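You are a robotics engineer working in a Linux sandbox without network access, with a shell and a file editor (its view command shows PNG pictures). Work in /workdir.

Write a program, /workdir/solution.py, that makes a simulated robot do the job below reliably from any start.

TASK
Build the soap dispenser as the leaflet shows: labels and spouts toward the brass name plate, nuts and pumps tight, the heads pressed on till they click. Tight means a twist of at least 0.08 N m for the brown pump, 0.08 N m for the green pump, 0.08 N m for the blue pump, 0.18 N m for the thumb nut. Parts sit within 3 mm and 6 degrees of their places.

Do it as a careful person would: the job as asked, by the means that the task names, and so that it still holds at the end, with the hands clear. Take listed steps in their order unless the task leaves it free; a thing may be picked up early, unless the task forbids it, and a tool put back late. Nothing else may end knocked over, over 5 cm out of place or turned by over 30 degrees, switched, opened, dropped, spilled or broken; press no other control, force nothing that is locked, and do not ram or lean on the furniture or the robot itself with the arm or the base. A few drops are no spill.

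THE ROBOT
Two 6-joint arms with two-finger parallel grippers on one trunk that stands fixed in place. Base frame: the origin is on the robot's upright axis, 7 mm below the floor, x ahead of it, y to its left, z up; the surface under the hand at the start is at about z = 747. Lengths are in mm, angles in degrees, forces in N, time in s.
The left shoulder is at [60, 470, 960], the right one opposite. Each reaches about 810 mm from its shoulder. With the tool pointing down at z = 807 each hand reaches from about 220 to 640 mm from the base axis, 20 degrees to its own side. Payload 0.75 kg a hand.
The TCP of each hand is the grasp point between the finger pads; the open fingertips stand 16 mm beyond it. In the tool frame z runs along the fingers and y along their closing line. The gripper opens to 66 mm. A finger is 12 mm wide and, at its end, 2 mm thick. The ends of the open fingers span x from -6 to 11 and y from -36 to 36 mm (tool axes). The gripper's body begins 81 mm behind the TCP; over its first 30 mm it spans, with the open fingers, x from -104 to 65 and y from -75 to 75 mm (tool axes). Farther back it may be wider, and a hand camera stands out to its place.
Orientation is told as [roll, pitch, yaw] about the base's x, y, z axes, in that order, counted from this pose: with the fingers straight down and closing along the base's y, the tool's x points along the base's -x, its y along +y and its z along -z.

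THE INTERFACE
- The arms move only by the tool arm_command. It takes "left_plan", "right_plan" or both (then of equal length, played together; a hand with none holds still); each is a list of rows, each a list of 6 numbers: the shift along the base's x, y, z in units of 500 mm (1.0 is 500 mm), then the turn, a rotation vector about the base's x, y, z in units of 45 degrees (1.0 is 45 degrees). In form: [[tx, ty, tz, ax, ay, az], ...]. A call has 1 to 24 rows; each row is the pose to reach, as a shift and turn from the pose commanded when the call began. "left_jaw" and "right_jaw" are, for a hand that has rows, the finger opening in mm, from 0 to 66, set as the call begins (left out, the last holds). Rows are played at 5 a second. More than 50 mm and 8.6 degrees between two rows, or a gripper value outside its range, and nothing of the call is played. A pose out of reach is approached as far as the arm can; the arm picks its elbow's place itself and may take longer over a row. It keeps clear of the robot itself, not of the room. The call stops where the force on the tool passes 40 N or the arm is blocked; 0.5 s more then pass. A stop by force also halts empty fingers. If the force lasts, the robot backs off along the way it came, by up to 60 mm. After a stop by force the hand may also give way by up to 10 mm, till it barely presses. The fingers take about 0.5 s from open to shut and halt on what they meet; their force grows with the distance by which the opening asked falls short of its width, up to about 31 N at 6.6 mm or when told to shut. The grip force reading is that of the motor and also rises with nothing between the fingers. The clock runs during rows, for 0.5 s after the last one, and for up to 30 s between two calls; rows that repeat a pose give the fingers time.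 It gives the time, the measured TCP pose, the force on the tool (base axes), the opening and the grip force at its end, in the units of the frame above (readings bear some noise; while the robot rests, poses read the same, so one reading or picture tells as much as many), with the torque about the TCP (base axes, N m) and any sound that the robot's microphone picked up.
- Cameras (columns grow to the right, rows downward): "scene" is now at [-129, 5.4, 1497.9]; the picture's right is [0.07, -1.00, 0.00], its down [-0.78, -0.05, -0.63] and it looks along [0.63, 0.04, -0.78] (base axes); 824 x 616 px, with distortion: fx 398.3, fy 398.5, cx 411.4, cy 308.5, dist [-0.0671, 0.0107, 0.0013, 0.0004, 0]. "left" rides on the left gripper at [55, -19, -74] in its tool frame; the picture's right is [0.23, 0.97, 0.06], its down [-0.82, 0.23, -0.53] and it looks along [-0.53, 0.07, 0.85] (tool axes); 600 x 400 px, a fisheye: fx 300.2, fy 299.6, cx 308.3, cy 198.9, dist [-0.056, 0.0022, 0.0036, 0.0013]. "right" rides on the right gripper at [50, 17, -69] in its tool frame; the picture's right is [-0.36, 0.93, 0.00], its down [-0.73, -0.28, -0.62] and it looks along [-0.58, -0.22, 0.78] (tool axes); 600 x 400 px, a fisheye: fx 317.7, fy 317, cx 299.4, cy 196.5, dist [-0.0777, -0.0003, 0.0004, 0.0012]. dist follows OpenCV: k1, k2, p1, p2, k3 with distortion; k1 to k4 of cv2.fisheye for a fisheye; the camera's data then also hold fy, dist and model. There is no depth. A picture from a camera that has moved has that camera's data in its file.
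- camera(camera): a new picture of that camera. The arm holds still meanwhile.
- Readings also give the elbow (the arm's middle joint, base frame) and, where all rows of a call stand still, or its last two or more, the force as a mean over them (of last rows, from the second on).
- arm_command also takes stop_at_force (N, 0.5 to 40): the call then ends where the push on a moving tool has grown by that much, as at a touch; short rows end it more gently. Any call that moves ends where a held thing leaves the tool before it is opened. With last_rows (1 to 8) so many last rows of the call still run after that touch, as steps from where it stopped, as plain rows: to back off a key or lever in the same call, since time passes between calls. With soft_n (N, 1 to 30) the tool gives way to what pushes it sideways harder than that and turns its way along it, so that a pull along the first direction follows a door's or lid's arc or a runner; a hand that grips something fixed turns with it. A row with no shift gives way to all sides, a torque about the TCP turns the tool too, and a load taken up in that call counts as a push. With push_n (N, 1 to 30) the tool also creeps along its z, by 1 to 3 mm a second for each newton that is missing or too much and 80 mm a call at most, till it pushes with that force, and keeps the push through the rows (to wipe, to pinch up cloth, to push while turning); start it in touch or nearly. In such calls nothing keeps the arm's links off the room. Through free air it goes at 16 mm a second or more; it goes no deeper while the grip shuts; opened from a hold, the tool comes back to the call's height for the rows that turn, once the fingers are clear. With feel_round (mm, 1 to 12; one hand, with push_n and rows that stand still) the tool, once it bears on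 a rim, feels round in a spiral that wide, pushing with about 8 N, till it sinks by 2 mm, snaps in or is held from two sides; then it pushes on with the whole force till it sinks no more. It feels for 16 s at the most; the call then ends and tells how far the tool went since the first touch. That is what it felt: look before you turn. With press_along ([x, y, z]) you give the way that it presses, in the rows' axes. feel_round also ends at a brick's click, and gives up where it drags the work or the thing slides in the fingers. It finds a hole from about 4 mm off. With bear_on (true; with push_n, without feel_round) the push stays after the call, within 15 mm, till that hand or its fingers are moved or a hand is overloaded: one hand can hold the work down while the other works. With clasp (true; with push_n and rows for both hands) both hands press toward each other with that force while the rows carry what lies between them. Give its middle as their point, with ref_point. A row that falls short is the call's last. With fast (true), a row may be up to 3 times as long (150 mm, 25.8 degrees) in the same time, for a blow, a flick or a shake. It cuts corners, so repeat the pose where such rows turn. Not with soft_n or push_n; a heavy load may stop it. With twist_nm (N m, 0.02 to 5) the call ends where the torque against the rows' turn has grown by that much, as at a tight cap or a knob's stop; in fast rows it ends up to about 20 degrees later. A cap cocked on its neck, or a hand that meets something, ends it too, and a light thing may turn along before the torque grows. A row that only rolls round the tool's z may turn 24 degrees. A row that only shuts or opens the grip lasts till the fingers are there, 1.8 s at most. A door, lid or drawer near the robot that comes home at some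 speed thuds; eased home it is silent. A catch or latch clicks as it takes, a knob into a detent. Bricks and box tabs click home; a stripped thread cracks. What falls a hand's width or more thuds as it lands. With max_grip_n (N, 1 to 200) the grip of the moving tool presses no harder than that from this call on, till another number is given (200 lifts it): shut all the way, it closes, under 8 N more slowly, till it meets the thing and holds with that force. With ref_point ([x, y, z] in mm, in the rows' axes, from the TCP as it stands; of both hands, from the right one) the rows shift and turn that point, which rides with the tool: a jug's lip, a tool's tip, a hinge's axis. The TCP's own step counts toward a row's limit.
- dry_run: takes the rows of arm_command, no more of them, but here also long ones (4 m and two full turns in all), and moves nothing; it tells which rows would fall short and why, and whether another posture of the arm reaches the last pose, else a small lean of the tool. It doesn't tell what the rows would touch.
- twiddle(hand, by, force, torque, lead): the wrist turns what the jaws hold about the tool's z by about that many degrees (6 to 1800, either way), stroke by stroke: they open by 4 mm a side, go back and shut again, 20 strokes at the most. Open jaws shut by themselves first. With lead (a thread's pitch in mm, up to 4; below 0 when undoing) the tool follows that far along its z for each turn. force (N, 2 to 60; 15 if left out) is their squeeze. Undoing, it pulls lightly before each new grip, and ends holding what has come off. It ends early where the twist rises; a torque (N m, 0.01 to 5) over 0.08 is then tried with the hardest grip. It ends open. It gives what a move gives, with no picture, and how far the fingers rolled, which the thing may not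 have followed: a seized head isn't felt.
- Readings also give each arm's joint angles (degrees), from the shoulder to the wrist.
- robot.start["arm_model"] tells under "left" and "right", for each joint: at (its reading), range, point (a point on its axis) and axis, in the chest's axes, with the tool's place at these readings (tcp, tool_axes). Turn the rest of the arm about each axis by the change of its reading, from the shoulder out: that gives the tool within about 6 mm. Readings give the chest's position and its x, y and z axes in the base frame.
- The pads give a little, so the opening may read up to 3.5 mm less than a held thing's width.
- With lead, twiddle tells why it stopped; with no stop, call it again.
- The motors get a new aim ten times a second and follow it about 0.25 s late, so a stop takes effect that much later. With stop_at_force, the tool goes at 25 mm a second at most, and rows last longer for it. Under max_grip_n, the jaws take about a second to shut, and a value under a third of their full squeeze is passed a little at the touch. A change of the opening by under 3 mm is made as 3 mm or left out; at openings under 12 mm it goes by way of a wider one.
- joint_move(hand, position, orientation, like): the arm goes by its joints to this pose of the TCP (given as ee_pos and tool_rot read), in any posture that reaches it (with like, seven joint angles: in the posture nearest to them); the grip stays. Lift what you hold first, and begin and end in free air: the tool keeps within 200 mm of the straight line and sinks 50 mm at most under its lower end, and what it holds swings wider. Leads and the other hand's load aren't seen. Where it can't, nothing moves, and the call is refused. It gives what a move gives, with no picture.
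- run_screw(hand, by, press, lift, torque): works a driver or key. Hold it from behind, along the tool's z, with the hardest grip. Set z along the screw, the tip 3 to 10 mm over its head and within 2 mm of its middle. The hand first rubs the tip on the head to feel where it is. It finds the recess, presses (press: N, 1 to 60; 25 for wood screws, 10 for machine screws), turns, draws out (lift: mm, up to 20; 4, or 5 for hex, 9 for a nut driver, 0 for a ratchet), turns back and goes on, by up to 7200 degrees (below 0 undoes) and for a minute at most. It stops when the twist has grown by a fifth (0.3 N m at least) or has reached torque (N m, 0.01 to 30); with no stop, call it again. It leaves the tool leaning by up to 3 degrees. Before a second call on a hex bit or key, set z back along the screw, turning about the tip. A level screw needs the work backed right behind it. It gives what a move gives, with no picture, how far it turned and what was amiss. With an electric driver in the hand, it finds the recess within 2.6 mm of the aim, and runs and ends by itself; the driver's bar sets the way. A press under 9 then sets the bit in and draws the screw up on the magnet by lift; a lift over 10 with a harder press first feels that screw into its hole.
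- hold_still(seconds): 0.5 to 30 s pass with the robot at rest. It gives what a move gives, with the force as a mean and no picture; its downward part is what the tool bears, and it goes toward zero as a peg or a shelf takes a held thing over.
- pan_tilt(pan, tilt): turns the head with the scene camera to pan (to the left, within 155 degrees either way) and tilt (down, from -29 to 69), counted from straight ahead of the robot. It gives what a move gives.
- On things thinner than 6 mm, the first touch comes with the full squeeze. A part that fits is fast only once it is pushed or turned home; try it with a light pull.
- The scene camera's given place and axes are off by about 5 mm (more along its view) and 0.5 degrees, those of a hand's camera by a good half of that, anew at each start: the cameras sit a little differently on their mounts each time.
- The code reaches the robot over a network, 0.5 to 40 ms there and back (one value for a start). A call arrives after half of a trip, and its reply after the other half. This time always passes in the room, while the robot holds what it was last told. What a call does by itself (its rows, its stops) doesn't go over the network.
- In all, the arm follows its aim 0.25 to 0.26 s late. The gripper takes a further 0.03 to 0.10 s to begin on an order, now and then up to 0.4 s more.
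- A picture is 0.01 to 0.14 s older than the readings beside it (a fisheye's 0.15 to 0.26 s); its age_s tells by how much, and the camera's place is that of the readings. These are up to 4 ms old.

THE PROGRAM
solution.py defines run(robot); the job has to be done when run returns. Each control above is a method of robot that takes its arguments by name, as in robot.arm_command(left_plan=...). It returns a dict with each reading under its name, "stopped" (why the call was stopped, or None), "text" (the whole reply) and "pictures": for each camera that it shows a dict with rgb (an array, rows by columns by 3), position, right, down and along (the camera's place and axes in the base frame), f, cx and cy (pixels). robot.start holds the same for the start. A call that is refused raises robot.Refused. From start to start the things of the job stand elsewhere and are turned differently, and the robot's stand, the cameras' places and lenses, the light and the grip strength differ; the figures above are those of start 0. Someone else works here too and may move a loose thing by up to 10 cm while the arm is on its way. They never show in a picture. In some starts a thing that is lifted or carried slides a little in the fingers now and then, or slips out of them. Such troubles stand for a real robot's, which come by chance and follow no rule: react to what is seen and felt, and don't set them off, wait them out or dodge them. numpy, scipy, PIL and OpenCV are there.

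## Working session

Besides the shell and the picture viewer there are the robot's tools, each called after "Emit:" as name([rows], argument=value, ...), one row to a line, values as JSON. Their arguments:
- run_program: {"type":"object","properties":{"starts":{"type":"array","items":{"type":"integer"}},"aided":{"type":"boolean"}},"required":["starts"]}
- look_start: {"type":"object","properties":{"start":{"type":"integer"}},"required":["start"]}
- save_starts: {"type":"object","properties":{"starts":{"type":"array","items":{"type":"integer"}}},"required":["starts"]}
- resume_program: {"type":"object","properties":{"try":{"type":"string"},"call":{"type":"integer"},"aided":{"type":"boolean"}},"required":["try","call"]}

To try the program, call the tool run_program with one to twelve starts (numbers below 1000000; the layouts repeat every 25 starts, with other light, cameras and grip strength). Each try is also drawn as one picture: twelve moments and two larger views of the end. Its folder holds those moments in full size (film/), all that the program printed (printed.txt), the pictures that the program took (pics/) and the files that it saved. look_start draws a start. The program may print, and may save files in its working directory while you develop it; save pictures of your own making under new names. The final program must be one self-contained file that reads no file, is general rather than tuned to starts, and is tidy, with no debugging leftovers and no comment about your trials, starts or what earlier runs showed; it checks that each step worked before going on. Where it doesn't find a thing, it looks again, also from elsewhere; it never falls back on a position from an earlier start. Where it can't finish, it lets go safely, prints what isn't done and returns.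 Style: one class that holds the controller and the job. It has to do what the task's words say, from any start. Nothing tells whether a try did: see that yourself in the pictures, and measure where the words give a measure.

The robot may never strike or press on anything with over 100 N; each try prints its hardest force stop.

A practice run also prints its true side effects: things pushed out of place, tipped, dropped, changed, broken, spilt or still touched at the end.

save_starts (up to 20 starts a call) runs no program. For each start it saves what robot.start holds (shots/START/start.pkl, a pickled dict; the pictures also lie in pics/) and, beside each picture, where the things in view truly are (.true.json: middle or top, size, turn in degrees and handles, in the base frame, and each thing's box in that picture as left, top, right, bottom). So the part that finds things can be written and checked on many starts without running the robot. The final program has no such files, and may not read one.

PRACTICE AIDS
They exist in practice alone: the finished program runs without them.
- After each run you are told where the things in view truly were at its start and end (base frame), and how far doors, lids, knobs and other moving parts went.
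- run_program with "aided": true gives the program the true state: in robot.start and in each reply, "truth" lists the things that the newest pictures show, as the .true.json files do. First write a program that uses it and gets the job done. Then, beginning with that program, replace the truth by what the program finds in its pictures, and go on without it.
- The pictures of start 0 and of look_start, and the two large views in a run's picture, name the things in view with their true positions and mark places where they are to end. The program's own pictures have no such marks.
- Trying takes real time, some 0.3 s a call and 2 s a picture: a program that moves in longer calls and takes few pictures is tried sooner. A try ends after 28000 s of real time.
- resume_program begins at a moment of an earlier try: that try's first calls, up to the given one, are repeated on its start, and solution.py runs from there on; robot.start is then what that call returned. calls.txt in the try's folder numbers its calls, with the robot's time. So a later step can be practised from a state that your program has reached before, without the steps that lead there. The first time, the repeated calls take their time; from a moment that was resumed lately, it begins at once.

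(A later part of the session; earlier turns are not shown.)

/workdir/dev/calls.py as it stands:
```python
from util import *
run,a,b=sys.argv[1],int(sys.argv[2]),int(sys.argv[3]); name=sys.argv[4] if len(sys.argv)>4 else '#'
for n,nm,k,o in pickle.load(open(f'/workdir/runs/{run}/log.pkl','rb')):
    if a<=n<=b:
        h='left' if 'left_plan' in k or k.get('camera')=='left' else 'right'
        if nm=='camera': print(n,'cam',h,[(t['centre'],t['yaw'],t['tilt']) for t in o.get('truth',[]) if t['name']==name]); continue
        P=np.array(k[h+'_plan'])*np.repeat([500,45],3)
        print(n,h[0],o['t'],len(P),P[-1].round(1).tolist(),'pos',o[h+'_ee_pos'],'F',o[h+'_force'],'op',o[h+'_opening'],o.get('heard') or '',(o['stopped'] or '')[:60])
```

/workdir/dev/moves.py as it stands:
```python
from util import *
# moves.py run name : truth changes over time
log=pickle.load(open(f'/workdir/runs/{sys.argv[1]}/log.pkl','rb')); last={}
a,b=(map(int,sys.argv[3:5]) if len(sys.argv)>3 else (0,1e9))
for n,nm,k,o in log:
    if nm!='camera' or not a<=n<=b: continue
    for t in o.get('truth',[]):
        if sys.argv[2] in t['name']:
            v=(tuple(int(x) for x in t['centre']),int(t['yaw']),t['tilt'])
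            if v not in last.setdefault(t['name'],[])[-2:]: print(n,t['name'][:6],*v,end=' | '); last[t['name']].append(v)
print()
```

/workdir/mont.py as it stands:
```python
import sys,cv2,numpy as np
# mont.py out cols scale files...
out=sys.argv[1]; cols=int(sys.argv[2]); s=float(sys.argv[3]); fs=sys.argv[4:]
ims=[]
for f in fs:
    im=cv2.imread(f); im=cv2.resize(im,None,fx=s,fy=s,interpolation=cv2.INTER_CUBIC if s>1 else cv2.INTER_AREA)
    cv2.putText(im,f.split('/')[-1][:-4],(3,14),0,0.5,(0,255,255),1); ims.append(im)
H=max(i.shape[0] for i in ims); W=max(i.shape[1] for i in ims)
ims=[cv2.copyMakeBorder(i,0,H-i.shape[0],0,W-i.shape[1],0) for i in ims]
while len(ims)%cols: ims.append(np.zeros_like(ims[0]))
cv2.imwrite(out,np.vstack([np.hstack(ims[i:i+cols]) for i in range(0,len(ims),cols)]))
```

Emit:
run_program(starts=[140,141,142,143,144,145,146,147,148,149,150,151], aided=true)

```text
start 140: the program ran to its end; ended at 1656 s after 1048 calls; force stops 0; side effects: none; picture: runs/049_start140/film.png
truly, at the start (base frame, mm): dispenser base middle [521.0, -6.0, 801.0], turned 39.0 degrees; brown bottle middle [509.0, 308.0, 801.0], turned 26.0 degrees; green bottle middle [558.0, 166.0, 801.0], turned -127.0 degrees; blue bottle middle [624.0, 336.0, 801.0], turned -12.0 degrees; lock bar middle [331.0, 279.0, 757.0], turned -41.0 degrees; brown pump middle [609.0, -171.0, 756.0], turned -33.0 degrees; brown pump head middle [463.0, -314.0, 750.0], turned 38.0 degrees; green pump middle [406.0, -449.0, 756.0], turned -105.0 degrees; green pump head middle [377.0, -200.0, 750.0], turned 152.0 degrees; blue pump middle [648.0, -439.0, 755.0], turned -79.0 degrees; blue pump head middle [367.0, -350.0, 750.0], turned 72.0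 degrees; thumb nut middle [585.0, -471.0, 748.0], turned -152.0 degrees; thumb nut middle [305.0, 84.0, 748.0], turned 147.0 degrees; pump stand middle [611.0, -294.0, 795.0], turned -70.0 degrees; bar rest middle [334.0, 274.0, 747.0], turned -60.0 degrees
truly, at the end (base frame, mm): dispenser base middle [375.0, 36.0, 801.0], turned 36.0 degrees; brown bottle middle [325.0, -1.0, 813.0], turned 35.0 degrees; green bottle middle [375.0, 36.0, 813.0], turned 34.0 degrees; blue bottle middle [425.0, 72.0, 813.0], turned 35.0 degrees; lock bar middle [375.0, 37.0, 850.0], turned 36.0 degrees; brown pump middle [325.0, -1.0, 829.0], turned -31.0 degrees; brown pump head middle [332.0, -10.0, 896.0], turned 36.0 degrees; green pump middle [375.0, 36.0, 829.0], turned -65.0 degrees; green pump head middle [382.0, 27.0, 896.0], turned 37.0 degrees; blue pump middle [425.0, 72.0, 829.0], turned -143.0 degrees; blue pump head middle [432.0, 63.0, 896.0], turned 37.0 degrees; thumb nut middle [469.0, 104.0, 861.0], turned 160.0 degrees; thumb nut middle [281.0, -32.0, 861.0], turned 114.0 degrees; bar rest middle [334.0, 274.0, 747.0], turned -60.0 degrees; coffee spoon middle [191.0, 838.0, 756.0], turned -79.0 degrees

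start 141: the program ran to its end; ended at 1767 s after 1193 calls; force stops 0; side effects: none; picture: runs/049_start141/film.png
truly, at the start (base frame, mm): dispenser base middle [446.0, 85.0, 806.0], turned -172.0 degrees; brown bottle middle [771.0, 318.0, 806.0], turned 67.0 degrees; green bottle middle [569.0, 339.0, 806.0], turned 128.0 degrees; blue bottle middle [687.0, 230.0, 806.0], turned -17.0 degrees; lock bar middle [454.0, 380.0, 762.0], turned 117.0 degrees; brown pump middle [553.0, -80.0, 761.0], turned 33.0 degrees; brown pump head middle [361.0, -187.0, 755.0], turned 153.0 degrees; green pump middle [536.0, -165.0, 761.0], turned 81.0 degrees; green pump head middle [355.0, -85.0, 755.0], turned -39.0 degrees; blue pump middle [369.0, -321.0, 761.0], turned -162.0 degrees; blue pump head middle [260.0, -154.0, 755.0], turned -44.0 degrees; thumb nut middle [387.0, 187.0, 753.0], turned 24.0 degrees; thumb nut middle [308.0, -35.0, 753.0], turned -16.0 degrees; pump stand middle [495.0, -243.0, 800.0], turned -97.0 degrees
truly, at the end (base frame, mm): dispenser base middle [392.0, 108.0, 806.0], turned -158.0 degrees; brown bottle middle [449.0, 131.0, 818.0], turned -160.0 degrees; green bottle middle [392.0, 108.0, 818.0], turned -160.0 degrees; blue bottle middle [334.0, 85.0, 818.0], turned -160.0 degrees; lock bar middle [391.0, 108.0, 856.0], turned -158.0 degrees; brown pump middle [449.0, 131.0, 835.0], turned -104.0 degrees; brown pump head middle [445.0, 142.0, 901.0], turned -157.0 degrees; green pump middle [392.0, 108.0, 835.0], turned 175.0 degrees; green pump head middle [387.0, 119.0, 901.0], turned -158.0 degrees; blue pump middle [334.0, 85.0, 835.0], turned 9.0 degrees; blue pump head middle [330.0, 96.0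, 902.0], turned -159.0 degrees; thumb nut middle [284.0, 65.0, 867.0], turned -47.0 degrees; thumb nut middle [500.0, 152.0, 867.0], turned -25.0 degrees; bar rest middle [453.0, 382.0, 752.0], turned -81.0 degrees

start 142: the program ran to its end; ended at 654 s after 323 calls; force stops 0; side effects: none; picture: runs/049_start142/film.png
truly, at the start (base frame, mm): dispenser base middle [380.0, -64.0, 800.0], turned -95.0 degrees; brown bottle middle [300.0, 396.0, 800.0], turned 17.0 degrees; green bottle middle [379.0, 119.0, 800.0], turned 50.0 degrees; blue bottle middle [395.0, 282.0, 800.0], turned -97.0 degrees; lock bar middle [263.0, 206.0, 756.0], turned -93.0 degrees; brown pump middle [286.0, -55.0, 755.0], turned -143.0 degrees; brown pump head middle [265.0, 18.0, 749.0], turned -175.0 degrees; green pump middle [310.0, -314.0, 755.0], turned -73.0 degrees; green pump head middle [472.0, -493.0, 749.0], turned 56.0 degrees; blue pump middle [497.0, -169.0, 755.0], turned 78.0 degrees; blue pump head middle [272.0, -189.0, 749.0], turned -154.0 degrees; thumb nut middle [205.0, -163.0, 747.0], turned 162.0 degrees; thumb nut middle [301.0, -395.0, 747.0], turned 6.0 degrees; bar rest middle [265.0, 205.0, 746.0], turned -81.0 degrees; pump stand middle [503.0, -335.0, 794.0], turned -77.0 degrees; leaflet middle [690.0, -18.0, 872.0], turned -89.0 degrees
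truly, at the end (base frame, mm): dispenser base middle [343.0, -78.0, 800.0], turned -76.0 degrees; brown bottle middle [328.0, -19.0, 812.0], turned -75.0 degrees; green bottle middle [343.0, -77.0, 812.0], turned -76.0 degrees; blue bottle middle [359.0, -137.0, 812.0], turned -76.0 degrees; lock bar middle [414.0, -35.0, 811.0], turned -111.0 degrees; brown pump middle [506.0, 181.0, 755.0], turned 12.0 degrees; brown pump head middle [550.0, 383.0, 749.0], turned -120.0 degrees; green pump middle [310.0, -314.0, 755.0], turned -73.0 degrees; green pump head middle [472.0, -493.0, 749.0], turned 56.0 degrees; blue pump middle [497.0, -169.0, 755.0], turned 78.0 degrees; blue pump head middle [272.0, -189.0, 749.0], turned -154.0 degrees; thumb nut middle [205.0, -163.0, 747.0], turned 162.0 degrees; thumb nut middle [301.0, -395.0, 747.0], turned 6.0 degrees; pump stand middle [503.0, -335.0, 794.0], turned -77.0 degrees; bar rest middle [265.0, 205.0, 746.0], turned -81.0 degrees

start 143: the program ran to its end; ended at 1616 s after 1029 calls; force stops 0; side effects: none; picture: runs/049_start143/film.png
truly, at the start (base frame, mm): dispenser base middle [425.0, 1.0, 802.0], turned -101.0 degrees; brown bottle middle [307.0, -72.0, 803.0], turned 134.0 degrees; green bottle middle [449.0, 209.0, 803.0], turned -89.0 degrees; blue bottle middle [520.0, 191.0, 803.0], turned 147.0 degrees; lock bar middle [320.0, 217.0, 759.0], turned -105.0 degrees; brown pump middle [290.0, -457.0, 758.0], turned 52.0 degrees; brown pump head middle [320.0, -139.0, 752.0], turned 114.0 degrees; green pump middle [440.0, -565.0, 758.0], turned -142.0 degrees; green pump head middle [241.0, -51.0, 752.0], turned 172.0 degrees; blue pump middle [525.0, -376.0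, 758.0], turned 36.0 degrees; blue pump head middle [378.0, -474.0, 752.0], turned -142.0 degrees; thumb nut middle [299.0, -295.0, 750.0], turned -8.0 degrees; thumb nut middle [616.0, -444.0, 750.0], turned 13.0 degrees; bar rest middle [320.0, 217.0, 749.0], turned -96.0 degrees; pump stand middle [487.0, -385.0, 797.0], turned -92.0 degrees
truly, at the end (base frame, mm): dispenser base middle [378.0, -103.0, 802.0], turned -85.0 degrees; brown bottle middle [372.0, -41.0, 815.0], turned -86.0 degrees; green bottle middle [378.0, -103.0, 815.0], turned -86.0 degrees; blue bottle middle [385.0, -164.0, 815.0], turned -85.0 degrees; lock bar middle [378.0, -103.0, 852.0], turned 95.0 degrees; brown pump middle [372.0, -41.0, 831.0], turned -164.0 degrees; brown pump head middle [361.0, -42.0, 898.0], turned -84.0 degrees; green pump middle [378.0, -103.0, 831.0], turned 8.0 degrees; green pump head middle [366.0, -104.0, 898.0], turned -85.0 degrees; blue pump middle [385.0, -164.0, 831.0], turned 10.0 degrees; blue pump head middle [373.0, -165.0, 898.0], turned -85.0 degrees; thumb nut middle [389.0, -218.0, 863.0], turned 50.0 degrees; thumb nut middle [368.0, 13.0, 863.0], turned 21.0 degrees; pump stand middle [486.0, -382.0, 797.0], turned -92.0 degrees; bar rest middle [320.0, 217.0, 749.0], turned -96.0 degrees; coffee spoon middle [258.0, 857.0, 758.0], turned -89.0 degrees

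start 144: the program ran to its end; ended at 1619 s after 1036 calls; force stops 0; side effects: none; picture: runs/049_start144/film.png
truly, at the start (base frame, mm): dispenser base middle [448.0, -1.0, 795.0], turned -13.0 degrees; brown bottle middle [331.0, 215.0, 795.0], turned 179.0 degrees; green bottle middle [395.0, 99.0, 795.0], turned 96.0 degrees; blue bottle middle [624.0, 392.0, 795.0], turned -64.0 degrees; lock bar middle [446.0, 333.0, 751.0], turned 90.0 degrees; brown pump middle [597.0, -376.0, 750.0], turned 16.0 degrees; brown pump head middle [287.0, -383.0, 744.0], turned 41.0 degrees; green pump middle [495.0, -301.0, 750.0], turned -179.0 degrees; green pump head middle [613.0, 67.0, 744.0], turned -69.0 degrees; blue pump middle [306.0, -214.0, 750.0], turned 76.0 degrees; blue pump head middle [462.0, 151.0, 744.0], turned -93.0 degrees; thumb nut middle [398.0, -235.0, 742.0], turned 106.0 degrees; thumb nut middle [355.0, -131.0, 742.0], turned 47.0 degrees; pump stand middle [539.0, -256.0, 789.0], turned -81.0 degrees; bar rest middle [441.0, 332.0, 741.0], turned -92.0 degrees
truly, at the end (base frame, mm): dispenser base middle [340.0, -3.0, 795.0], turned -48.0 degrees; brown bottle middle [299.0, 43.0, 807.0], turned -49.0 degrees; green bottle middle [340.0, -3.0, 807.0], turned -50.0 degrees; blue bottle middle [382.0, -49.0, 807.0], turned -49.0 degrees; lock bar middle [341.0, -4.0, 844.0], turned -48.0 degrees; brown pump middle [299.0, 43.0, 823.0], turned -85.0 degrees; brown pump head middle [290.0, 35.0, 890.0], turned -47.0 degrees; green pump middle [340.0, -3.0, 823.0], turned -98.0 degrees; green pump head middle [331.0, -11.0, 890.0], turned -49.0 degrees; blue pump middle [382.0, -49.0, 823.0], turned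 -39.0 degrees; blue pump head middle [373.0, -57.0, 890.0], turned -47.0 degrees; thumb nut middle [418.0, -89.0, 855.0], turned 20.0 degrees; thumb nut middle [263.0, 83.0, 855.0], turned 27.0 degrees; bar rest middle [441.0, 332.0, 741.0], turned -92.0 degrees

start 145: the program ran to its end; ended at 895 s after 427 calls; force stops 0; side effects: none; picture: runs/049_start145/film.png
truly, at the start (base frame, mm): dispenser base middle [418.0, 103.0, 798.0], turned -60.0 degrees; brown bottle middle [489.0, 168.0, 799.0], turned 39.0 degrees; green bottle middle [427.0, 406.0, 799.0], turned -28.0 degrees; blue bottle middle [242.0, 230.0, 799.0], turned -81.0 degrees; lock bar middle [281.0, 435.0, 755.0], turned 80.0 degrees; brown pump middle [385.0, -144.0, 754.0], turned -42.0 degrees; brown pump head middle [560.0, 142.0, 748.0], turned -148.0 degrees; green pump middle [516.0, -281.0, 754.0], turned -71.0 degrees; green pump head middle [272.0, 84.0, 748.0], turned -56.0 degrees; blue pump middle [382.0, -64.0, 754.0], turned 9.0 degrees; blue pump head middle [339.0, 20.0, 748.0], turned -171.0 degrees; thumb nut middle [469.0, -112.0, 746.0], turned 34.0 degrees; thumb nut middle [564.0, 68.0, 746.0], turned 155.0 degrees; pump stand middle [616.0, -109.0, 793.0], turned -80.0 degrees; bar rest middle [281.0, 441.0, 745.0], turned -110.0 degrees
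truly, at the end (base frame, mm): dispenser base middle [357.0, 163.0, 798.0], turned -75.0 degrees; brown bottle middle [341.0, 224.0, 811.0], turned -75.0 degrees; green bottle middle [358.0, 164.0, 811.0], turned -75.0 degrees; blue bottle middle [372.0, 104.0, 811.0], turned -75.0 degrees; lock bar middle [351.0, 155.0, 862.0], turned -25.0 degrees; brown pump middle [385.0, -144.0, 754.0], turned -42.0 degrees; brown pump head middle [498.0, 79.0, 748.0], turned -141.0 degrees; green pump middle [516.0, -281.0, 754.0], turned -71.0 degrees; green pump head middle [272.0, 84.0, 748.0], turned -56.0 degrees; blue pump middle [465.0, -342.0, 754.0], turned 3.0 degrees; blue pump head middle [339.0, 20.0, 748.0], turned -171.0 degrees; thumb nut middle [469.0, -112.0, 746.0], turned 34.0 degrees; thumb nut middle [487.0, 287.0, 746.0], turned -39.0 degrees; bar rest middle [281.0, 440.0, 745.0], turned -110.0 degrees

start 146: the program ran to its end; ended at 1665 s after 1010 calls; force stops 0; side effects: none; picture: runs/049_start146/film.png
truly, at the start (base frame, mm): dispenser base middle [482.0, 9.0, 806.0], turned -89.0 degrees; brown bottle middle [527.0, 200.0, 806.0], turned 123.0 degrees; green bottle middle [552.0, 434.0, 806.0], turned -133.0 degrees; blue bottle middle [284.0, 245.0, 806.0], turned 137.0 degrees; lock bar middle [415.0, 311.0, 762.0], turned -98.0 degrees; brown pump middle [668.0, -30.0, 761.0], turned 73.0 degrees; brown pump head middle [505.0, -253.0, 755.0], turned -93.0 degrees; green pump middle [411.0, -202.0, 761.0], turned 155.0 degrees; green pump head middle [407.0, -335.0, 755.0], turned -140.0 degrees; blue pump middle [344.0, -255.0, 761.0], turned -33.0 degrees; blue pump head middle [705.0, -386.0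, 755.0], turned 138.0 degrees; thumb nut middle [533.0, -351.0, 753.0], turned 170.0 degrees; thumb nut middle [481.0, -364.0, 753.0], turned -119.0 degrees; bar rest middle [410.0, 314.0, 752.0], turned -102.0 degrees; pump stand middle [628.0, -230.0, 800.0], turned -57.0 degrees
truly, at the end (base frame, mm): dispenser base middle [338.0, -17.0, 806.0], turned -82.0 degrees; brown bottle middle [329.0, 44.0, 818.0], turned -83.0 degrees; green bottle middle [338.0, -17.0, 818.0], turned -83.0 degrees; blue bottle middle [347.0, -78.0, 818.0], turned -83.0 degrees; lock bar middle [338.0, -17.0, 856.0], turned -81.0 degrees; brown pump middle [329.0, 44.0, 835.0], turned -166.0 degrees; brown pump head middle [317.0, 42.0, 902.0], turned -81.0 degrees; green pump middle [338.0, -17.0, 835.0], turned -173.0 degrees; green pump head middle [327.0, -19.0, 902.0], turned -82.0 degrees; blue pump middle [347.0, -78.0, 835.0], turned -95.0 degrees; blue pump head middle [336.0, -80.0, 902.0], turned -81.0 degrees; thumb nut middle [321.0, 97.0, 867.0], turned 38.0 degrees; thumb nut middle [355.0, -132.0, 867.0], turned -109.0 degrees; bar rest middle [410.0, 314.0, 752.0], turned -102.0 degrees

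start 147: the program ran to its end; ended at 1814 s after 1172 calls; force stops 0; side effects: none; picture: runs/049_start147/film.png
truly, at the start (base frame, mm): dispenser base middle [533.0, 42.0, 802.0], turned -166.0 degrees; brown bottle middle [524.0, 378.0, 803.0], turned 29.0 degrees; green bottle middle [617.0, 163.0, 803.0], turned 170.0 degrees; blue bottle middle [555.0, 248.0, 803.0], turned -63.0 degrees; lock bar middle [320.0, 221.0, 759.0], turned -91.0 degrees; brown pump middle [703.0, -267.0, 758.0], turned -150.0 degrees; brown pump head middle [357.0, -75.0, 752.0], turned -163.0 degrees; green pump middle [570.0, -91.0, 758.0], turned -107.0 degrees; green pump head middle [657.0, 231.0, 752.0], turned -9.0 degrees; blue pump middle [372.0, -173.0, 758.0], turned -177.0 degrees; blue pump head middle [519.0, -363.0, 752.0], turned -37.0 degrees; thumb nut middle [529.0, -260.0, 750.0], turned 75.0 degrees; thumb nut middle [478.0, 232.0, 750.0], turned 116.0 degrees; pump stand middle [602.0, -161.0, 797.0], turned -36.0 degrees; bar rest middle [315.0, 221.0, 749.0], turned -83.0 degrees
truly, at the end (base frame, mm): dispenser base middle [390.0, 58.0, 802.0], turned -140.0 degrees; brown bottle middle [438.0, 98.0, 815.0], turned -143.0 degrees; green bottle middle [390.0, 59.0, 815.0], turned -142.0 degrees; blue bottle middle [342.0, 19.0, 815.0], turned -141.0 degrees; lock bar middle [389.0, 59.0, 852.0], turned -140.0 degrees; brown pump middle [438.0, 98.0, 831.0], turned -36.0 degrees; brown pump head middle [430.0, 107.0, 898.0], turned -140.0 degrees; green pump middle [390.0, 59.0, 831.0], turned -52.0 degrees; green pump head middle [383.0, 68.0, 898.0], turned -139.0 degrees; blue pump middle [342.0, 19.0, 831.0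], turned -58.0 degrees; blue pump head middle [334.0, 28.0, 898.0], turned -140.0 degrees; thumb nut middle [301.0, -16.0, 863.0], turned 158.0 degrees; thumb nut middle [479.0, 132.0, 863.0], turned 36.0 degrees; bar rest middle [315.0, 221.0, 749.0], turned -83.0 degrees

start 148: the program ran to its end; ended at 1772 s after 1140 calls; force stops 0; side effects: none; picture: runs/049_start148/film.png
truly, at the start (base frame, mm): dispenser base middle [538.0, 32.0, 801.0], turned -96.0 degrees; brown bottle middle [572.0, 293.0, 801.0], turned -148.0 degrees; green bottle middle [686.0, 559.0, 801.0], turned -113.0 degrees; blue bottle middle [604.0, 409.0, 801.0], turned 25.0 degrees; lock bar middle [430.0, 260.0, 757.0], turned 80.0 degrees; brown pump middle [571.0, -392.0, 756.0], turned -75.0 degrees; brown pump head middle [449.0, -92.0, 750.0], turned -57.0 degrees; green pump middle [630.0, -5.0, 756.0], turned 61.0 degrees; green pump head middle [444.0, -6.0, 750.0], turned -141.0 degrees; blue pump middle [329.0, -311.0, 756.0], turned -73.0 degrees; blue pump head middle [358.0, -97.0, 750.0], turned 26.0 degrees; thumb nut middle [498.0, -266.0, 748.0], turned -72.0 degrees; thumb nut middle [348.0, -219.0, 748.0], turned -72.0 degrees; bar rest middle [435.0, 262.0, 747.0], turned -98.0 degrees
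truly, at the end (base frame, mm): dispenser base middle [558.0, 285.0, 801.0], turned -101.0 degrees; brown bottle middle [569.0, 346.0, 813.0], turned -102.0 degrees; green bottle middle [557.0, 285.0, 813.0], turned -101.0 degrees; blue bottle middle [546.0, 224.0, 813.0], turned -101.0 degrees; lock bar middle [559.0, 285.0, 851.0], turned 79.0 degrees; brown pump middle [569.0, 346.0, 830.0], turned 144.0 degrees; brown pump head middle [558.0, 348.0, 897.0], turned -102.0 degrees; green pump middle [557.0, 285.0, 830.0], turned 151.0 degrees; green pump head middle [546.0, 287.0, 897.0], turned -100.0 degrees; blue pump middle [546.0, 224.0, 830.0], turned 97.0 degrees; blue pump head middle [535.0, 226.0, 896.0], turned -101.0 degrees; thumb nut middle [579.0, 399.0, 862.0], turned -21.0 degrees; thumb nut middle [536.0, 170.0, 862.0], turned -169.0 degrees; bar rest middle [435.0, 262.0, 747.0], turned -98.0 degrees

start 149: the program ran to its end; ended at 1558 s after 999 calls; force stops 0; side effects: none; picture: runs/049_start149/film.png
truly, at the start (base frame, mm): dispenser base middle [405.0, -22.0, 795.0], turned -154.0 degrees; brown bottle middle [561.0, 62.0, 796.0], turned -148.0 degrees; green bottle middle [573.0, 343.0, 796.0], turned 140.0 degrees; blue bottle middle [661.0, 163.0, 796.0], turned 174.0 degrees; lock bar middle [408.0, 216.0, 752.0], turned -65.0 degrees; brown pump middle [260.0, -245.0, 751.0], turned 91.0 degrees; brown pump head middle [401.0, -115.0, 745.0], turned 114.0 degrees; green pump middle [545.0, -371.0, 750.0], turned 71.0 degrees; green pump head middle [345.0, -470.0, 745.0], turned -1.0 degrees; blue pump middle [272.0, -355.0, 751.0], turned 152.0 degrees; blue pump head middle [452.0, -419.0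, 745.0], turned 25.0 degrees; thumb nut middle [327.0, 163.0, 743.0], turned -53.0 degrees; thumb nut middle [406.0, -297.0, 743.0], turned 47.0 degrees; bar rest middle [412.0, 216.0, 742.0], turned -82.0 degrees; pump stand middle [569.0, -314.0, 790.0], turned -91.0 degrees
truly, at the end (base frame, mm): dispenser base middle [367.0, -111.0, 795.0], turned 165.0 degrees; brown bottle middle [427.0, -126.0, 808.0], turned 164.0 degrees; green bottle middle [367.0, -111.0, 808.0], turned 163.0 degrees; blue bottle middle [308.0, -95.0, 808.0], turned 163.0 degrees; lock bar middle [367.0, -110.0, 845.0], turned 166.0 degrees; brown pump middle [427.0, -126.0, 824.0], turned -87.0 degrees; brown pump head middle [430.0, -115.0, 891.0], turned 165.0 degrees; green pump middle [367.0, -111.0, 824.0], turned 138.0 degrees; green pump head middle [370.0, -99.0, 891.0], turned 165.0 degrees; blue pump middle [308.0, -95.0, 824.0], turned -176.0 degrees; blue pump head middle [311.0, -84.0, 891.0], turned 165.0 degrees; thumb nut middle [255.0, -81.0, 856.0], turned -139.0 degrees; thumb nut middle [480.0, -140.0, 856.0], turned 130.0 degrees

start 150: the program ran to its end; ended at 1542 s after 966 calls; force stops 0; side effects: none; picture: runs/049_start150/film.png
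truly, at the start (base frame, mm): dispenser base middle [348.0, 108.0, 808.0], turned -5.0 degrees; brown bottle middle [416.0, 459.0, 808.0], turned 147.0 degrees; green bottle middle [421.0, 290.0, 808.0], turned -147.0 degrees; blue bottle middle [572.0, 447.0, 808.0], turned -36.0 degrees; lock bar middle [282.0, 335.0, 764.0], turned 100.0 degrees; brown pump middle [465.0, -197.0, 763.0], turned -68.0 degrees; brown pump head middle [305.0, -47.0, 757.0], turned -154.0 degrees; green pump middle [419.0, -451.0, 763.0], turned -59.0 degrees; green pump head middle [502.0, -111.0, 757.0], turned 89.0 degrees; blue pump middle [446.0, 5.0, 763.0], turned -32.0 degrees; blue pump head middle [374.0, -153.0, 757.0], turned -75.0 degrees; thumb nut middle [256.0, -209.0, 755.0], turned -4.0 degrees; thumb nut middle [597.0, -96.0, 755.0], turned -38.0 degrees; pump stand middle [561.0, -245.0, 802.0], turned -70.0 degrees; bar rest middle [283.0, 332.0, 754.0], turned -79.0 degrees; leaflet middle [654.0, 156.0, 879.0], turned -82.0 degrees
truly, at the end (base frame, mm): dispenser base middle [348.0, 110.0, 808.0], turned -5.0 degrees; brown bottle middle [286.0, 115.0, 820.0], turned -7.0 degrees; green bottle middle [348.0, 110.0, 820.0], turned -6.0 degrees; blue bottle middle [409.0, 105.0, 820.0], turned -5.0 degrees; lock bar middle [348.0, 110.0, 857.0], turned 176.0 degrees; brown pump middle [286.0, 115.0, 836.0], turned -86.0 degrees; brown pump head middle [285.0, 103.0, 903.0], turned -4.0 degrees; green pump middle [348.0, 110.0, 836.0], turned -103.0 degrees; green pump head middle [347.0, 99.0, 903.0], turned -5.0 degrees; blue pump middle [409.0, 105.0, 836.0], turned -78.0 degrees; blue pump head middle [409.0, 94.0, 903.0], turned -3.0 degrees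; thumb nut middle [232.0, 119.0, 868.0], turned 130.0 degrees; thumb nut middle [464.0, 101.0, 868.0], turned 51.0 degrees; bar rest middle [284.0, 332.0, 754.0], turned -79.0 degrees

start 151: the program ran to its end; ended at 1633 s after 1045 calls; force stops 0; side effects: none; picture: runs/049_start151/film.png
truly, at the start (base frame, mm): dispenser base middle [466.0, 64.0, 806.0], turned -70.0 degrees; brown bottle middle [481.0, 271.0, 806.0], turned 21.0 degrees; green bottle middle [567.0, 326.0, 806.0], turned -4.0 degrees; blue bottle middle [404.0, 238.0, 806.0], turned -84.0 degrees; lock bar middle [429.0, 439.0, 762.0], turned -128.0 degrees; brown pump middle [387.0, -229.0, 761.0], turned -54.0 degrees; brown pump head middle [569.0, -76.0, 755.0], turned -70.0 degrees; green pump middle [674.0, -150.0, 760.0], turned -59.0 degrees; green pump head middle [567.0, 153.0, 755.0], turned -30.0 degrees; blue pump middle [487.0, -336.0, 761.0], turned -50.0 degrees; blue pump head middle [671.0, 77.0, 755.0], turned -10.0 degrees; thumb nut middle [601.0, 67.0, 753.0], turned -65.0 degrees; thumb nut middle [325.0, 10.0, 753.0], turned -88.0 degrees; pump stand middle [616.0, -226.0, 800.0], turned -88.0 degrees; bar rest middle [424.0, 436.0, 752.0], turned -114.0 degrees
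truly, at the end (base frame, mm): dispenser base middle [354.0, 23.0, 806.0], turned -66.0 degrees; brown bottle middle [328.0, 79.0, 818.0], turned -68.0 degrees; green bottle middle [354.0, 23.0, 818.0], turned -68.0 degrees; blue bottle middle [378.0, -34.0, 818.0], turned -67.0 degrees; lock bar middle [354.0, 22.0, 855.0], turned -66.0 degrees; brown pump middle [328.0, 79.0, 834.0], turned -148.0 degrees; brown pump head middle [318.0, 75.0, 901.0], turned -65.0 degrees; green pump middle [354.0, 23.0, 834.0], turned 177.0 degrees; green pump head middle [343.0, 18.0, 901.0], turned -66.0 degrees; blue pump middle [378.0, -34.0, 834.0], turned -87.0 degrees; blue pump head middle [367.0, -39.0, 901.0], turned -67.0 degrees; thumb nut middle [307.0, 129.0, 866.0], turned 66.0 degrees; thumb nut middle [400.0, -84.0, 866.0], turned 111.0 degrees; bar rest middle [424.0, 436.0, 752.0], turned -114.0 degrees
```

```bash
cd /workdir; ./sm 049; ./rt 049
```

```text
== 049_start140 [1048] VERDICT 12 done worst [1.14 1.91]  0
 1 [473] no grip brings the second nut to its place | fetch<mount<install
== 049_start141 [1193] VERDICT 12 done worst [1.88 2.06]  0
== 049_start142  2
 1 [51] the brown pump isn't where it was | confirm<grasp<pick<relay<set_aside<clear_way<place_base
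 1 [277] the left arm was stopped: stopped in row 3 (left hand): the held thing left the tool | swing<follow_route<travel<fetch<mount<install
 11 [323] the lock bar can't be moved | set_aside<fetch<mount<install
 1 Trouble: the lock bar can't be moved	Traceback (most recent call last):
== 049_start143 [1029] VERDICT 12 done worst [2.18 1.38]  0
== 049_start144 [1036] VERDICT 12 done worst [1.5 2.08]  0
 1 [300] the left arm was stopped: stopped in row 8 (left hand): the held thing left the tool | swing<follow_route<travel<fetch<mount<install
 1 [314] the left arm was stopped: stopped in row 4 (left hand): the held thing left the tool | swing<glide<pick<fetch<mount<install
 1 [963] the left hand can't reach its goal | line<glide<settle<line_up<mount<install
== 049_start145  2
 1 [179] the left arm was stopped: stopped in row 3 (left hand): the held thing left the tool | swing<follow_route<travel<fetch<mount<install
 1 [195] the left arm was stopped: stopped in row 12 (left hand): the held thing left the tool | swing<follow_route<travel<fetch<mount<install
 2 [238] the grip missed the lock bar | shut<grasp<pull<set_aside<fetch<mount<install
 2 [275] the lock bar isn't where it was | confirm<grasp<pull<set_aside<fetch<mount<install
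 2 [310] the grip missed the lock bar | shut<grasp<pull<set_aside<fetch<mount<install
 1 [417] the lock bar isn't where it was | confirm<grasp<pull<set_aside<fetch<mount<install
 4 [427] the lock bar can't be moved | set_aside<fetch<mount<install
 1 Trouble: the lock bar can't be moved	Traceback (most recent call last):
== 049_start146 [1010] VERDICT 12 done worst [1.62 2.15]  0
 1 [267] the grip missed the first nut | shut<grasp<pick<fetch<mount<install
== 049_start147 [1172] VERDICT 12 done worst [1.65 2.58]  0
== 049_start148 [1140] VERDICT 12 done worst [1.84 1.38]  0
== 049_start149 [999] VERDICT 12 done worst [1.59 2.64]  0
== 049_start150 [966] VERDICT 12 done worst [1.35 2.7 ]  0
 1 [246] the right hand has come down on something | swing<trim<settle<grasp<pick<fetch<mount<install
 2 [753] the brown head isn't where it was | confirm<grasp<pick<fetch<mount<install
== 049_start151 [1045] VERDICT 12 done worst [2.12 1.92]  0
nut 20 0 
pump 30 5  49_141:2 49_143:1 49_147:1 49_148:1
bottle 36 4  49_146:2 49_149:1 49_151:1
head 30 1  49_141:1
bar 14 3  49_146:1 49_147:2
```

```bash
cd /workdir; for s in "142 265 330" "144 285 345" "145 160 260"; do set -- $s; echo == $1; ./lq 049_start$1 $2 $3 | cut -c1-150 | grep -v " seek \| odd \|line\|truly\|^Trouble\|can't be" | head -24; python dev/moves.py 049_start$1 'lock bar' $2 500; done
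```

```text
== 142
[266] gripped lock bar 39.5 [ 0.63 -0.54 0.26 0.04 -0.07 -0.01]
[273] slid lock bar 7.5
[277] arm_command stopped: stopped in row 3 (left hand): the held thing left the tool
[277] TROUBLE swing < follow_route < travel < fetch < mount < install
[323] TROUBLE set_aside < fetch < mount < install
[323] TROUBLE set_aside < fetch < mount < install
[323] TROUBLE set_aside < fetch < mount < install
[323] TROUBLE set_aside < fetch < mount < install
[323] TROUBLE set_aside < fetch < mount < install
[323] TROUBLE set_aside < fetch < mount < install
[323] TROUBLE set_aside < fetch < mount < install
[323] TROUBLE set_aside < fetch < mount < install
[323] BEGIN lock bar t 654.3
[323] TROUBLE set_aside < fetch < mount < install
[323] TROUBLE set_aside < fetch < mount < install
[323] TROUBLE set_aside < fetch < mount < install
Traceback (most recent call last):
270 lock b (264, 206, 827) -93 0 | 273 lock b (338, -81, 892) -28 14 | 276 lock b (349, -79, 896) -123 16 | 280 lock b (414, -35, 811) -111 32 | 
== 144
[291] gripped lock bar 39.4 [-0.81 0.22 0.15 -0.09 -0.23 0.03]
[300] arm_command stopped: stopped in row 8 (left hand): the held thing left the tool
[300] TROUBLE swing < follow_route < travel < fetch < mount < install
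[305] seated lock bar [ 1.43 0.21 -2.2 -0.58 0.5 -46.55] 88 90
[305] move lock bar left 3.2 [337.77 -3.04 839.24] 40 0.8 [ 0. 0. 50.]
[312] gripped lock bar 39.4 [-0.77 -0.16 -0.62 -0.09 0.05 -0.23]
[314] arm_command stopped: stopped in row 4 (left hand): the held thing left the tool
[314] TROUBLE swing < glide < pick < fetch < mount < install
[319] seated lock bar [ 0.3 0.73 -2.52 -0.52 0.44 -47.07] 87 90
[319] move lock bar left 3.2 [337.27 -3.43 839.16] 40 0.7 [ 0. 0. 50.]
[328] gripped lock bar 39.4 [-0.61 -0.43 -1.3 0.06 0.12 0.2 ]
286 lock b (446, 333, 751) 90 0 | 295 lock b (445, 333, 820) 90 0 | 298 lock b (342, -6, 894) -177 2 | 303 lock b (343, -2, 843) 86 0 | 317 lock b (342, -2, 843) 85 0 | 332 lock b (342, -3, 899) 85 1 | 334 lock b (339, -3, 897) 2 1 | 337 lock b (341, -3, 898) -98 0 | 339 lock b (339, -2, 897) -49 1 | 341 lock b (341, -4, 887) -48 1 | 343 lock b (341, -2, 876) -48 1 | 345 lock b (342, -2, 872) -48 1 | 347 lock b (341, -4, 872) -48 1 | 349 lock b (341, -2, 871) -48 1 | 351 lock b (342, -4, 873) -48 1 | 353 lock b (342, -3, 873) -48 1 | 355 lock b (341, -2, 861) -48 1 | 358 lock b (342, -5, 862) -48 1 | 360 lock b (341, -5, 862) -48 1 | 362 lock b (341, -4, 862) -48 1 | 364 lock b (342, -2, 859) -48 1 | 366 lock b (342, -4, 860) -48 1 | 368 lock b (341, -4, 860) -48 1 | 370 lock b (341, -4, 861) -48 1 | 372 lock b (342, -3, 852) -48 1 | 376 lock b (342, -4, 844) -48 0 | 426 lock b (341, -4, 844) -48 0 | 
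== 145
[161] sunk [ 1.23 -7.19] [-1.08 0.59 16.31 0.24 0.19 -0.19] [1.5, -2.7, 3.3]
[165] seated blue bottle [-1.01 0.63 0.93 -0.18 -0.1 0.22] 66 74
[165] BEGIN lock bar t 296.4
[165] move lock bar left 2.2 [357.43 162.29 844.35] 40 8.9 [ 0. 0. 70.]
[174] gripped lock bar 39.6 [-0.13 0.51 -0.71 -0.21 -0.06 -0.17]
[179] arm_command stopped: stopped in row 3 (left hand): the held thing left the tool
[179] TROUBLE swing < follow_route < travel < fetch < mount < install
[182] jump lock bar [ 69.34 -14.65 -12.05 12.2 0.46 0.03 83.24]
[182] move lock bar left 2.3 [357.6 162.28 844.33] 40 0.3 [ 0. 0. 70.]
[189] gripped lock bar 39.6 [-0.58 0.38 -0.95 -0.18 0.18 0.43]
[195] arm_command stopped: stopped in row 12 (left hand): the held thing left the tool
[195] TROUBLE swing < follow_route < travel < fetch < mount < install
[212] jump base [22.21 -1.22 0.59 0.87 0.55 0.64 0.17]
[224] jump base [20.97 -0.88 0.32 0.16 -0.14 1.07 -0.43]
[228] move lock bar left 532.7 [694.2 622.34 756.22] 48 45.0 [ 0. 0. 70.]
[238] TROUBLE shut < grasp < pull < set_aside < fetch < mount < install
[248] move lock bar left 431.0 [692.16 616.09 764.02] 48 54.0 [ 0. 0. 70.]
[260] TROUBLE shut < grasp < pull < set_aside < fetch < mount < install
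161 lock b (281, 435, 755) 80 0 | 178 lock b (280, 435, 825) 80 0 | 182 lock b (301, 442, 755) 83 0 | 193 lock b (302, 441, 824) 83 0 | 198 lock b (351, 155, 862) -25 59 | 
```

```bash
cd /workdir; python dev/calls.py 049_start142 271 278 | cut -c1-200; python dev/calls.py 049_start144 293 300 | cut -c1-200;  python dev/calls.py 049_start144 310 314 | cut -c1-200; python dev/calls.py 049_start145 173 179 | cut -c1-200; python dev/calls.py 049_start145 187 195 | cut -c1-200; ls runs/049_start142/film | tail -3; python mont.py v/a.png 2 0.9 $(ls runs/049_start142/film/* | tail -2) $(ls runs/049_start145/film/* | tail -2)
```

```text
271 l 513.8 10 [78.9, -161.6, 93.6, -1.4, 7.0, 32.1] pos [344.6, 44.6, 933.9] F [-5.8, 6.4, -2.7] op 39.2  
272 l 516.1 9 [1.1, -117.7, -26.4, 0.7, 5.3, 36.1] pos [346.4, -74.1, 906.2] F [-3.0, 7.6, 0.0] op 39.2  
273 cam left []
274 l 519.9 10 [1.3, -0.5, 19.5, 5.3, -15.5, -53.9] pos [347.9, -75.5, 906.1] F [10.2, -18.8, -0.5] op 39.2  
275 l 522.3 9 [1.2, 1.5, 4.7, 5.4, -12.2, -41.8] pos [348.3, -74.4, 910.2] F [8.1, -15.6, -2.3] op 39.2  
276 cam left []
277 l 525.0 10 [-0.3, 0.6, 0.4, -6.7, 13.7, 47.8] pos [348.5, -74.8, 914.9] F [-1.7, 3.1, -0.3] op 0.0  stopped in row 3 (left hand): the held thing left the tool; 
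278 l 526.3 4 [1.5, -2.8, 17.2, -1.7, -0.9, -0.0] pos [349.1, -76.4, 917.5] F [1.2, -3.4, -2.8] op 0.0  
293 l 489.2 5 [-0.3, 0.5, 46.6, -0.0, -0.3, 0.2] pos [444.9, 329.1, 816.4] F [-0.6, -0.2, -7.5] op 39.4  
294 l 490.4 3 [-0.4, 0.6, 17.6, 0.0, -0.0, 0.1] pos [445.4, 328.7, 832.9] F [0.3, -0.1, -8.7] op 39.4  
295 cam left []
296 l 493.7 11 [-29.0, -177.4, 84.8, -1.5, 0.4, 49.5] pos [423.0, 152.3, 927.4] F [-8.1, 7.9, -2.7] op 39.4  
297 l 496.4 11 [-79.3, -161.7, -22.2, -2.4, -0.4, 43.9] pos [343.0, -9.2, 904.4] F [-7.2, 12.6, -2.2] op 39.4  
298 cam left []
299 l 499.8 10 [-0.2, -0.5, 11.9, 1.1, -1.4, -56.3] pos [343.6, -11.1, 900.4] F [10.4, -17.6, -1.5] op 39.4  
300 l 502.1 9 [-1.2, 1.6, 4.2, 1.9, -1.2, -44.3] pos [342.0, -7.4, 906.1] F [-3.8, 6.7, -1.9] op 0.0  stopped in row 8 (left hand): the held thing left the tool; 
310 cam left []
311 l 515.0 3 [0.7, 0.6, -15.8, 0.1, -0.2, -0.2] pos [342.4, -7.5, 852.9] F [1.8, -1.6, 2.9] op 53.8  
312 l 516.3 3 [0.0, 0.0, 0.0, 0.0, 0.0, 0.0] pos [342.4, -7.7, 853.4] F [-1.9, 2.2, 5.7] op 39.4  
313 l 517.2 2 [1.9, -3.4, 29.5, -2.1, -1.2, 0.0] pos [341.6, -6.7, 857.9] F [2.3, -6.0, -5.5] op 39.4  
314 l 519.1 4 [-0.3, 0.1, 33.7, -0.3, -0.1, 0.2] pos [342.3, -7.5, 896.4] F [-7.5, 11.0, -2.4] op 0.0  stopped in row 4 (left hand): the held thing left the tool; 
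173 l 309.7 2 [2.2, 0.6, 0.5, 0.1, -0.2, -0.1] pos [281.1, 441.7, 767.0] F [-4.6, 0.4, 1.6] op 54.0  
174 l 311.0 3 [0.0, 0.0, 0.0, 0.0, 0.0, 0.0] pos [281.4, 442.1, 767.0] F [-6.1, -0.5, 6.4] op 39.6  
175 l 311.9 2 [1.7, 0.1, 9.8, 0.0, -0.4, -0.0] pos [280.8, 442.6, 773.1] F [1.9, -0.7, -8.1] op 39.6  
176 l 313.5 5 [0.7, -1.4, 46.8, -0.3, -0.2, 0.1] pos [280.5, 441.9, 818.0] F [0.0, 0.8, -7.7] op 39.6  
177 l 314.6 3 [0.7, -0.4, 18.6, -0.3, -0.1, -0.6] pos [280.9, 440.4, 836.9] F [-0.1, 0.9, -7.6] op 39.6  
178 cam left []
179 l 317.6 14 [129.9, -129.7, 179.7, 20.8, -11.1, -62.5] pos [316.3, 457.3, 905.8] F [-3.3, 1.5, -1.8] op 0.0  stopped in row 3 (left hand): the held thing left the tool; 
187 l 325.3 4 [-1.3, -1.8, -21.5, -0.2, 0.1, 0.8] pos [298.8, 447.6, 767.3] F [1.0, 0.9, 3.4] op 53.8  
188 l 326.2 2 [6.5, -1.9, 1.7, -0.1, -0.9, -0.2] pos [301.1, 445.5, 767.6] F [-3.7, 1.0, 3.3] op 53.8  
189 l 327.5 3 [0.0, 0.0, 0.0, 0.0, 0.0, 0.0] pos [301.9, 445.4, 767.5] F [-5.7, 0.8, 0.2] op 39.6  
190 l 328.4 2 [1.7, -0.3, 10.6, -0.1, -0.5, -0.0] pos [300.4, 444.3, 773.5] F [1.1, 0.6, -7.4] op 39.6  
191 l 329.9 5 [1.3, 0.7, 46.8, -0.0, -0.5, -0.1] pos [302.1, 443.8, 818.8] F [-0.8, -0.4, -7.3] op 39.6  
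192 l 331.1 3 [-0.5, 0.5, 18.1, -0.2, 0.2, 0.2] pos [301.2, 443.7, 836.7] F [0.1, -0.1, -7.8] op 39.6  
193 cam left []
194 l 335.1 12 [6.1, -142.0, 118.3, 2.5, 0.7, -67.3] pos [311.4, 307.1, 956.0] F [-4.8, 3.8, -3.7] op 39.6  
195 l 338.3 12 [45.3, -147.9, -44.3, -1.3, -0.3, -42.7] pos [357.6, 157.1, 913.1] F [-1.0, 1.3, -0.9] op 0.0  stopped in row 12 (left hand): the held thing left the tool;
09_440s.png
10_605s.png
11_654s.png
```

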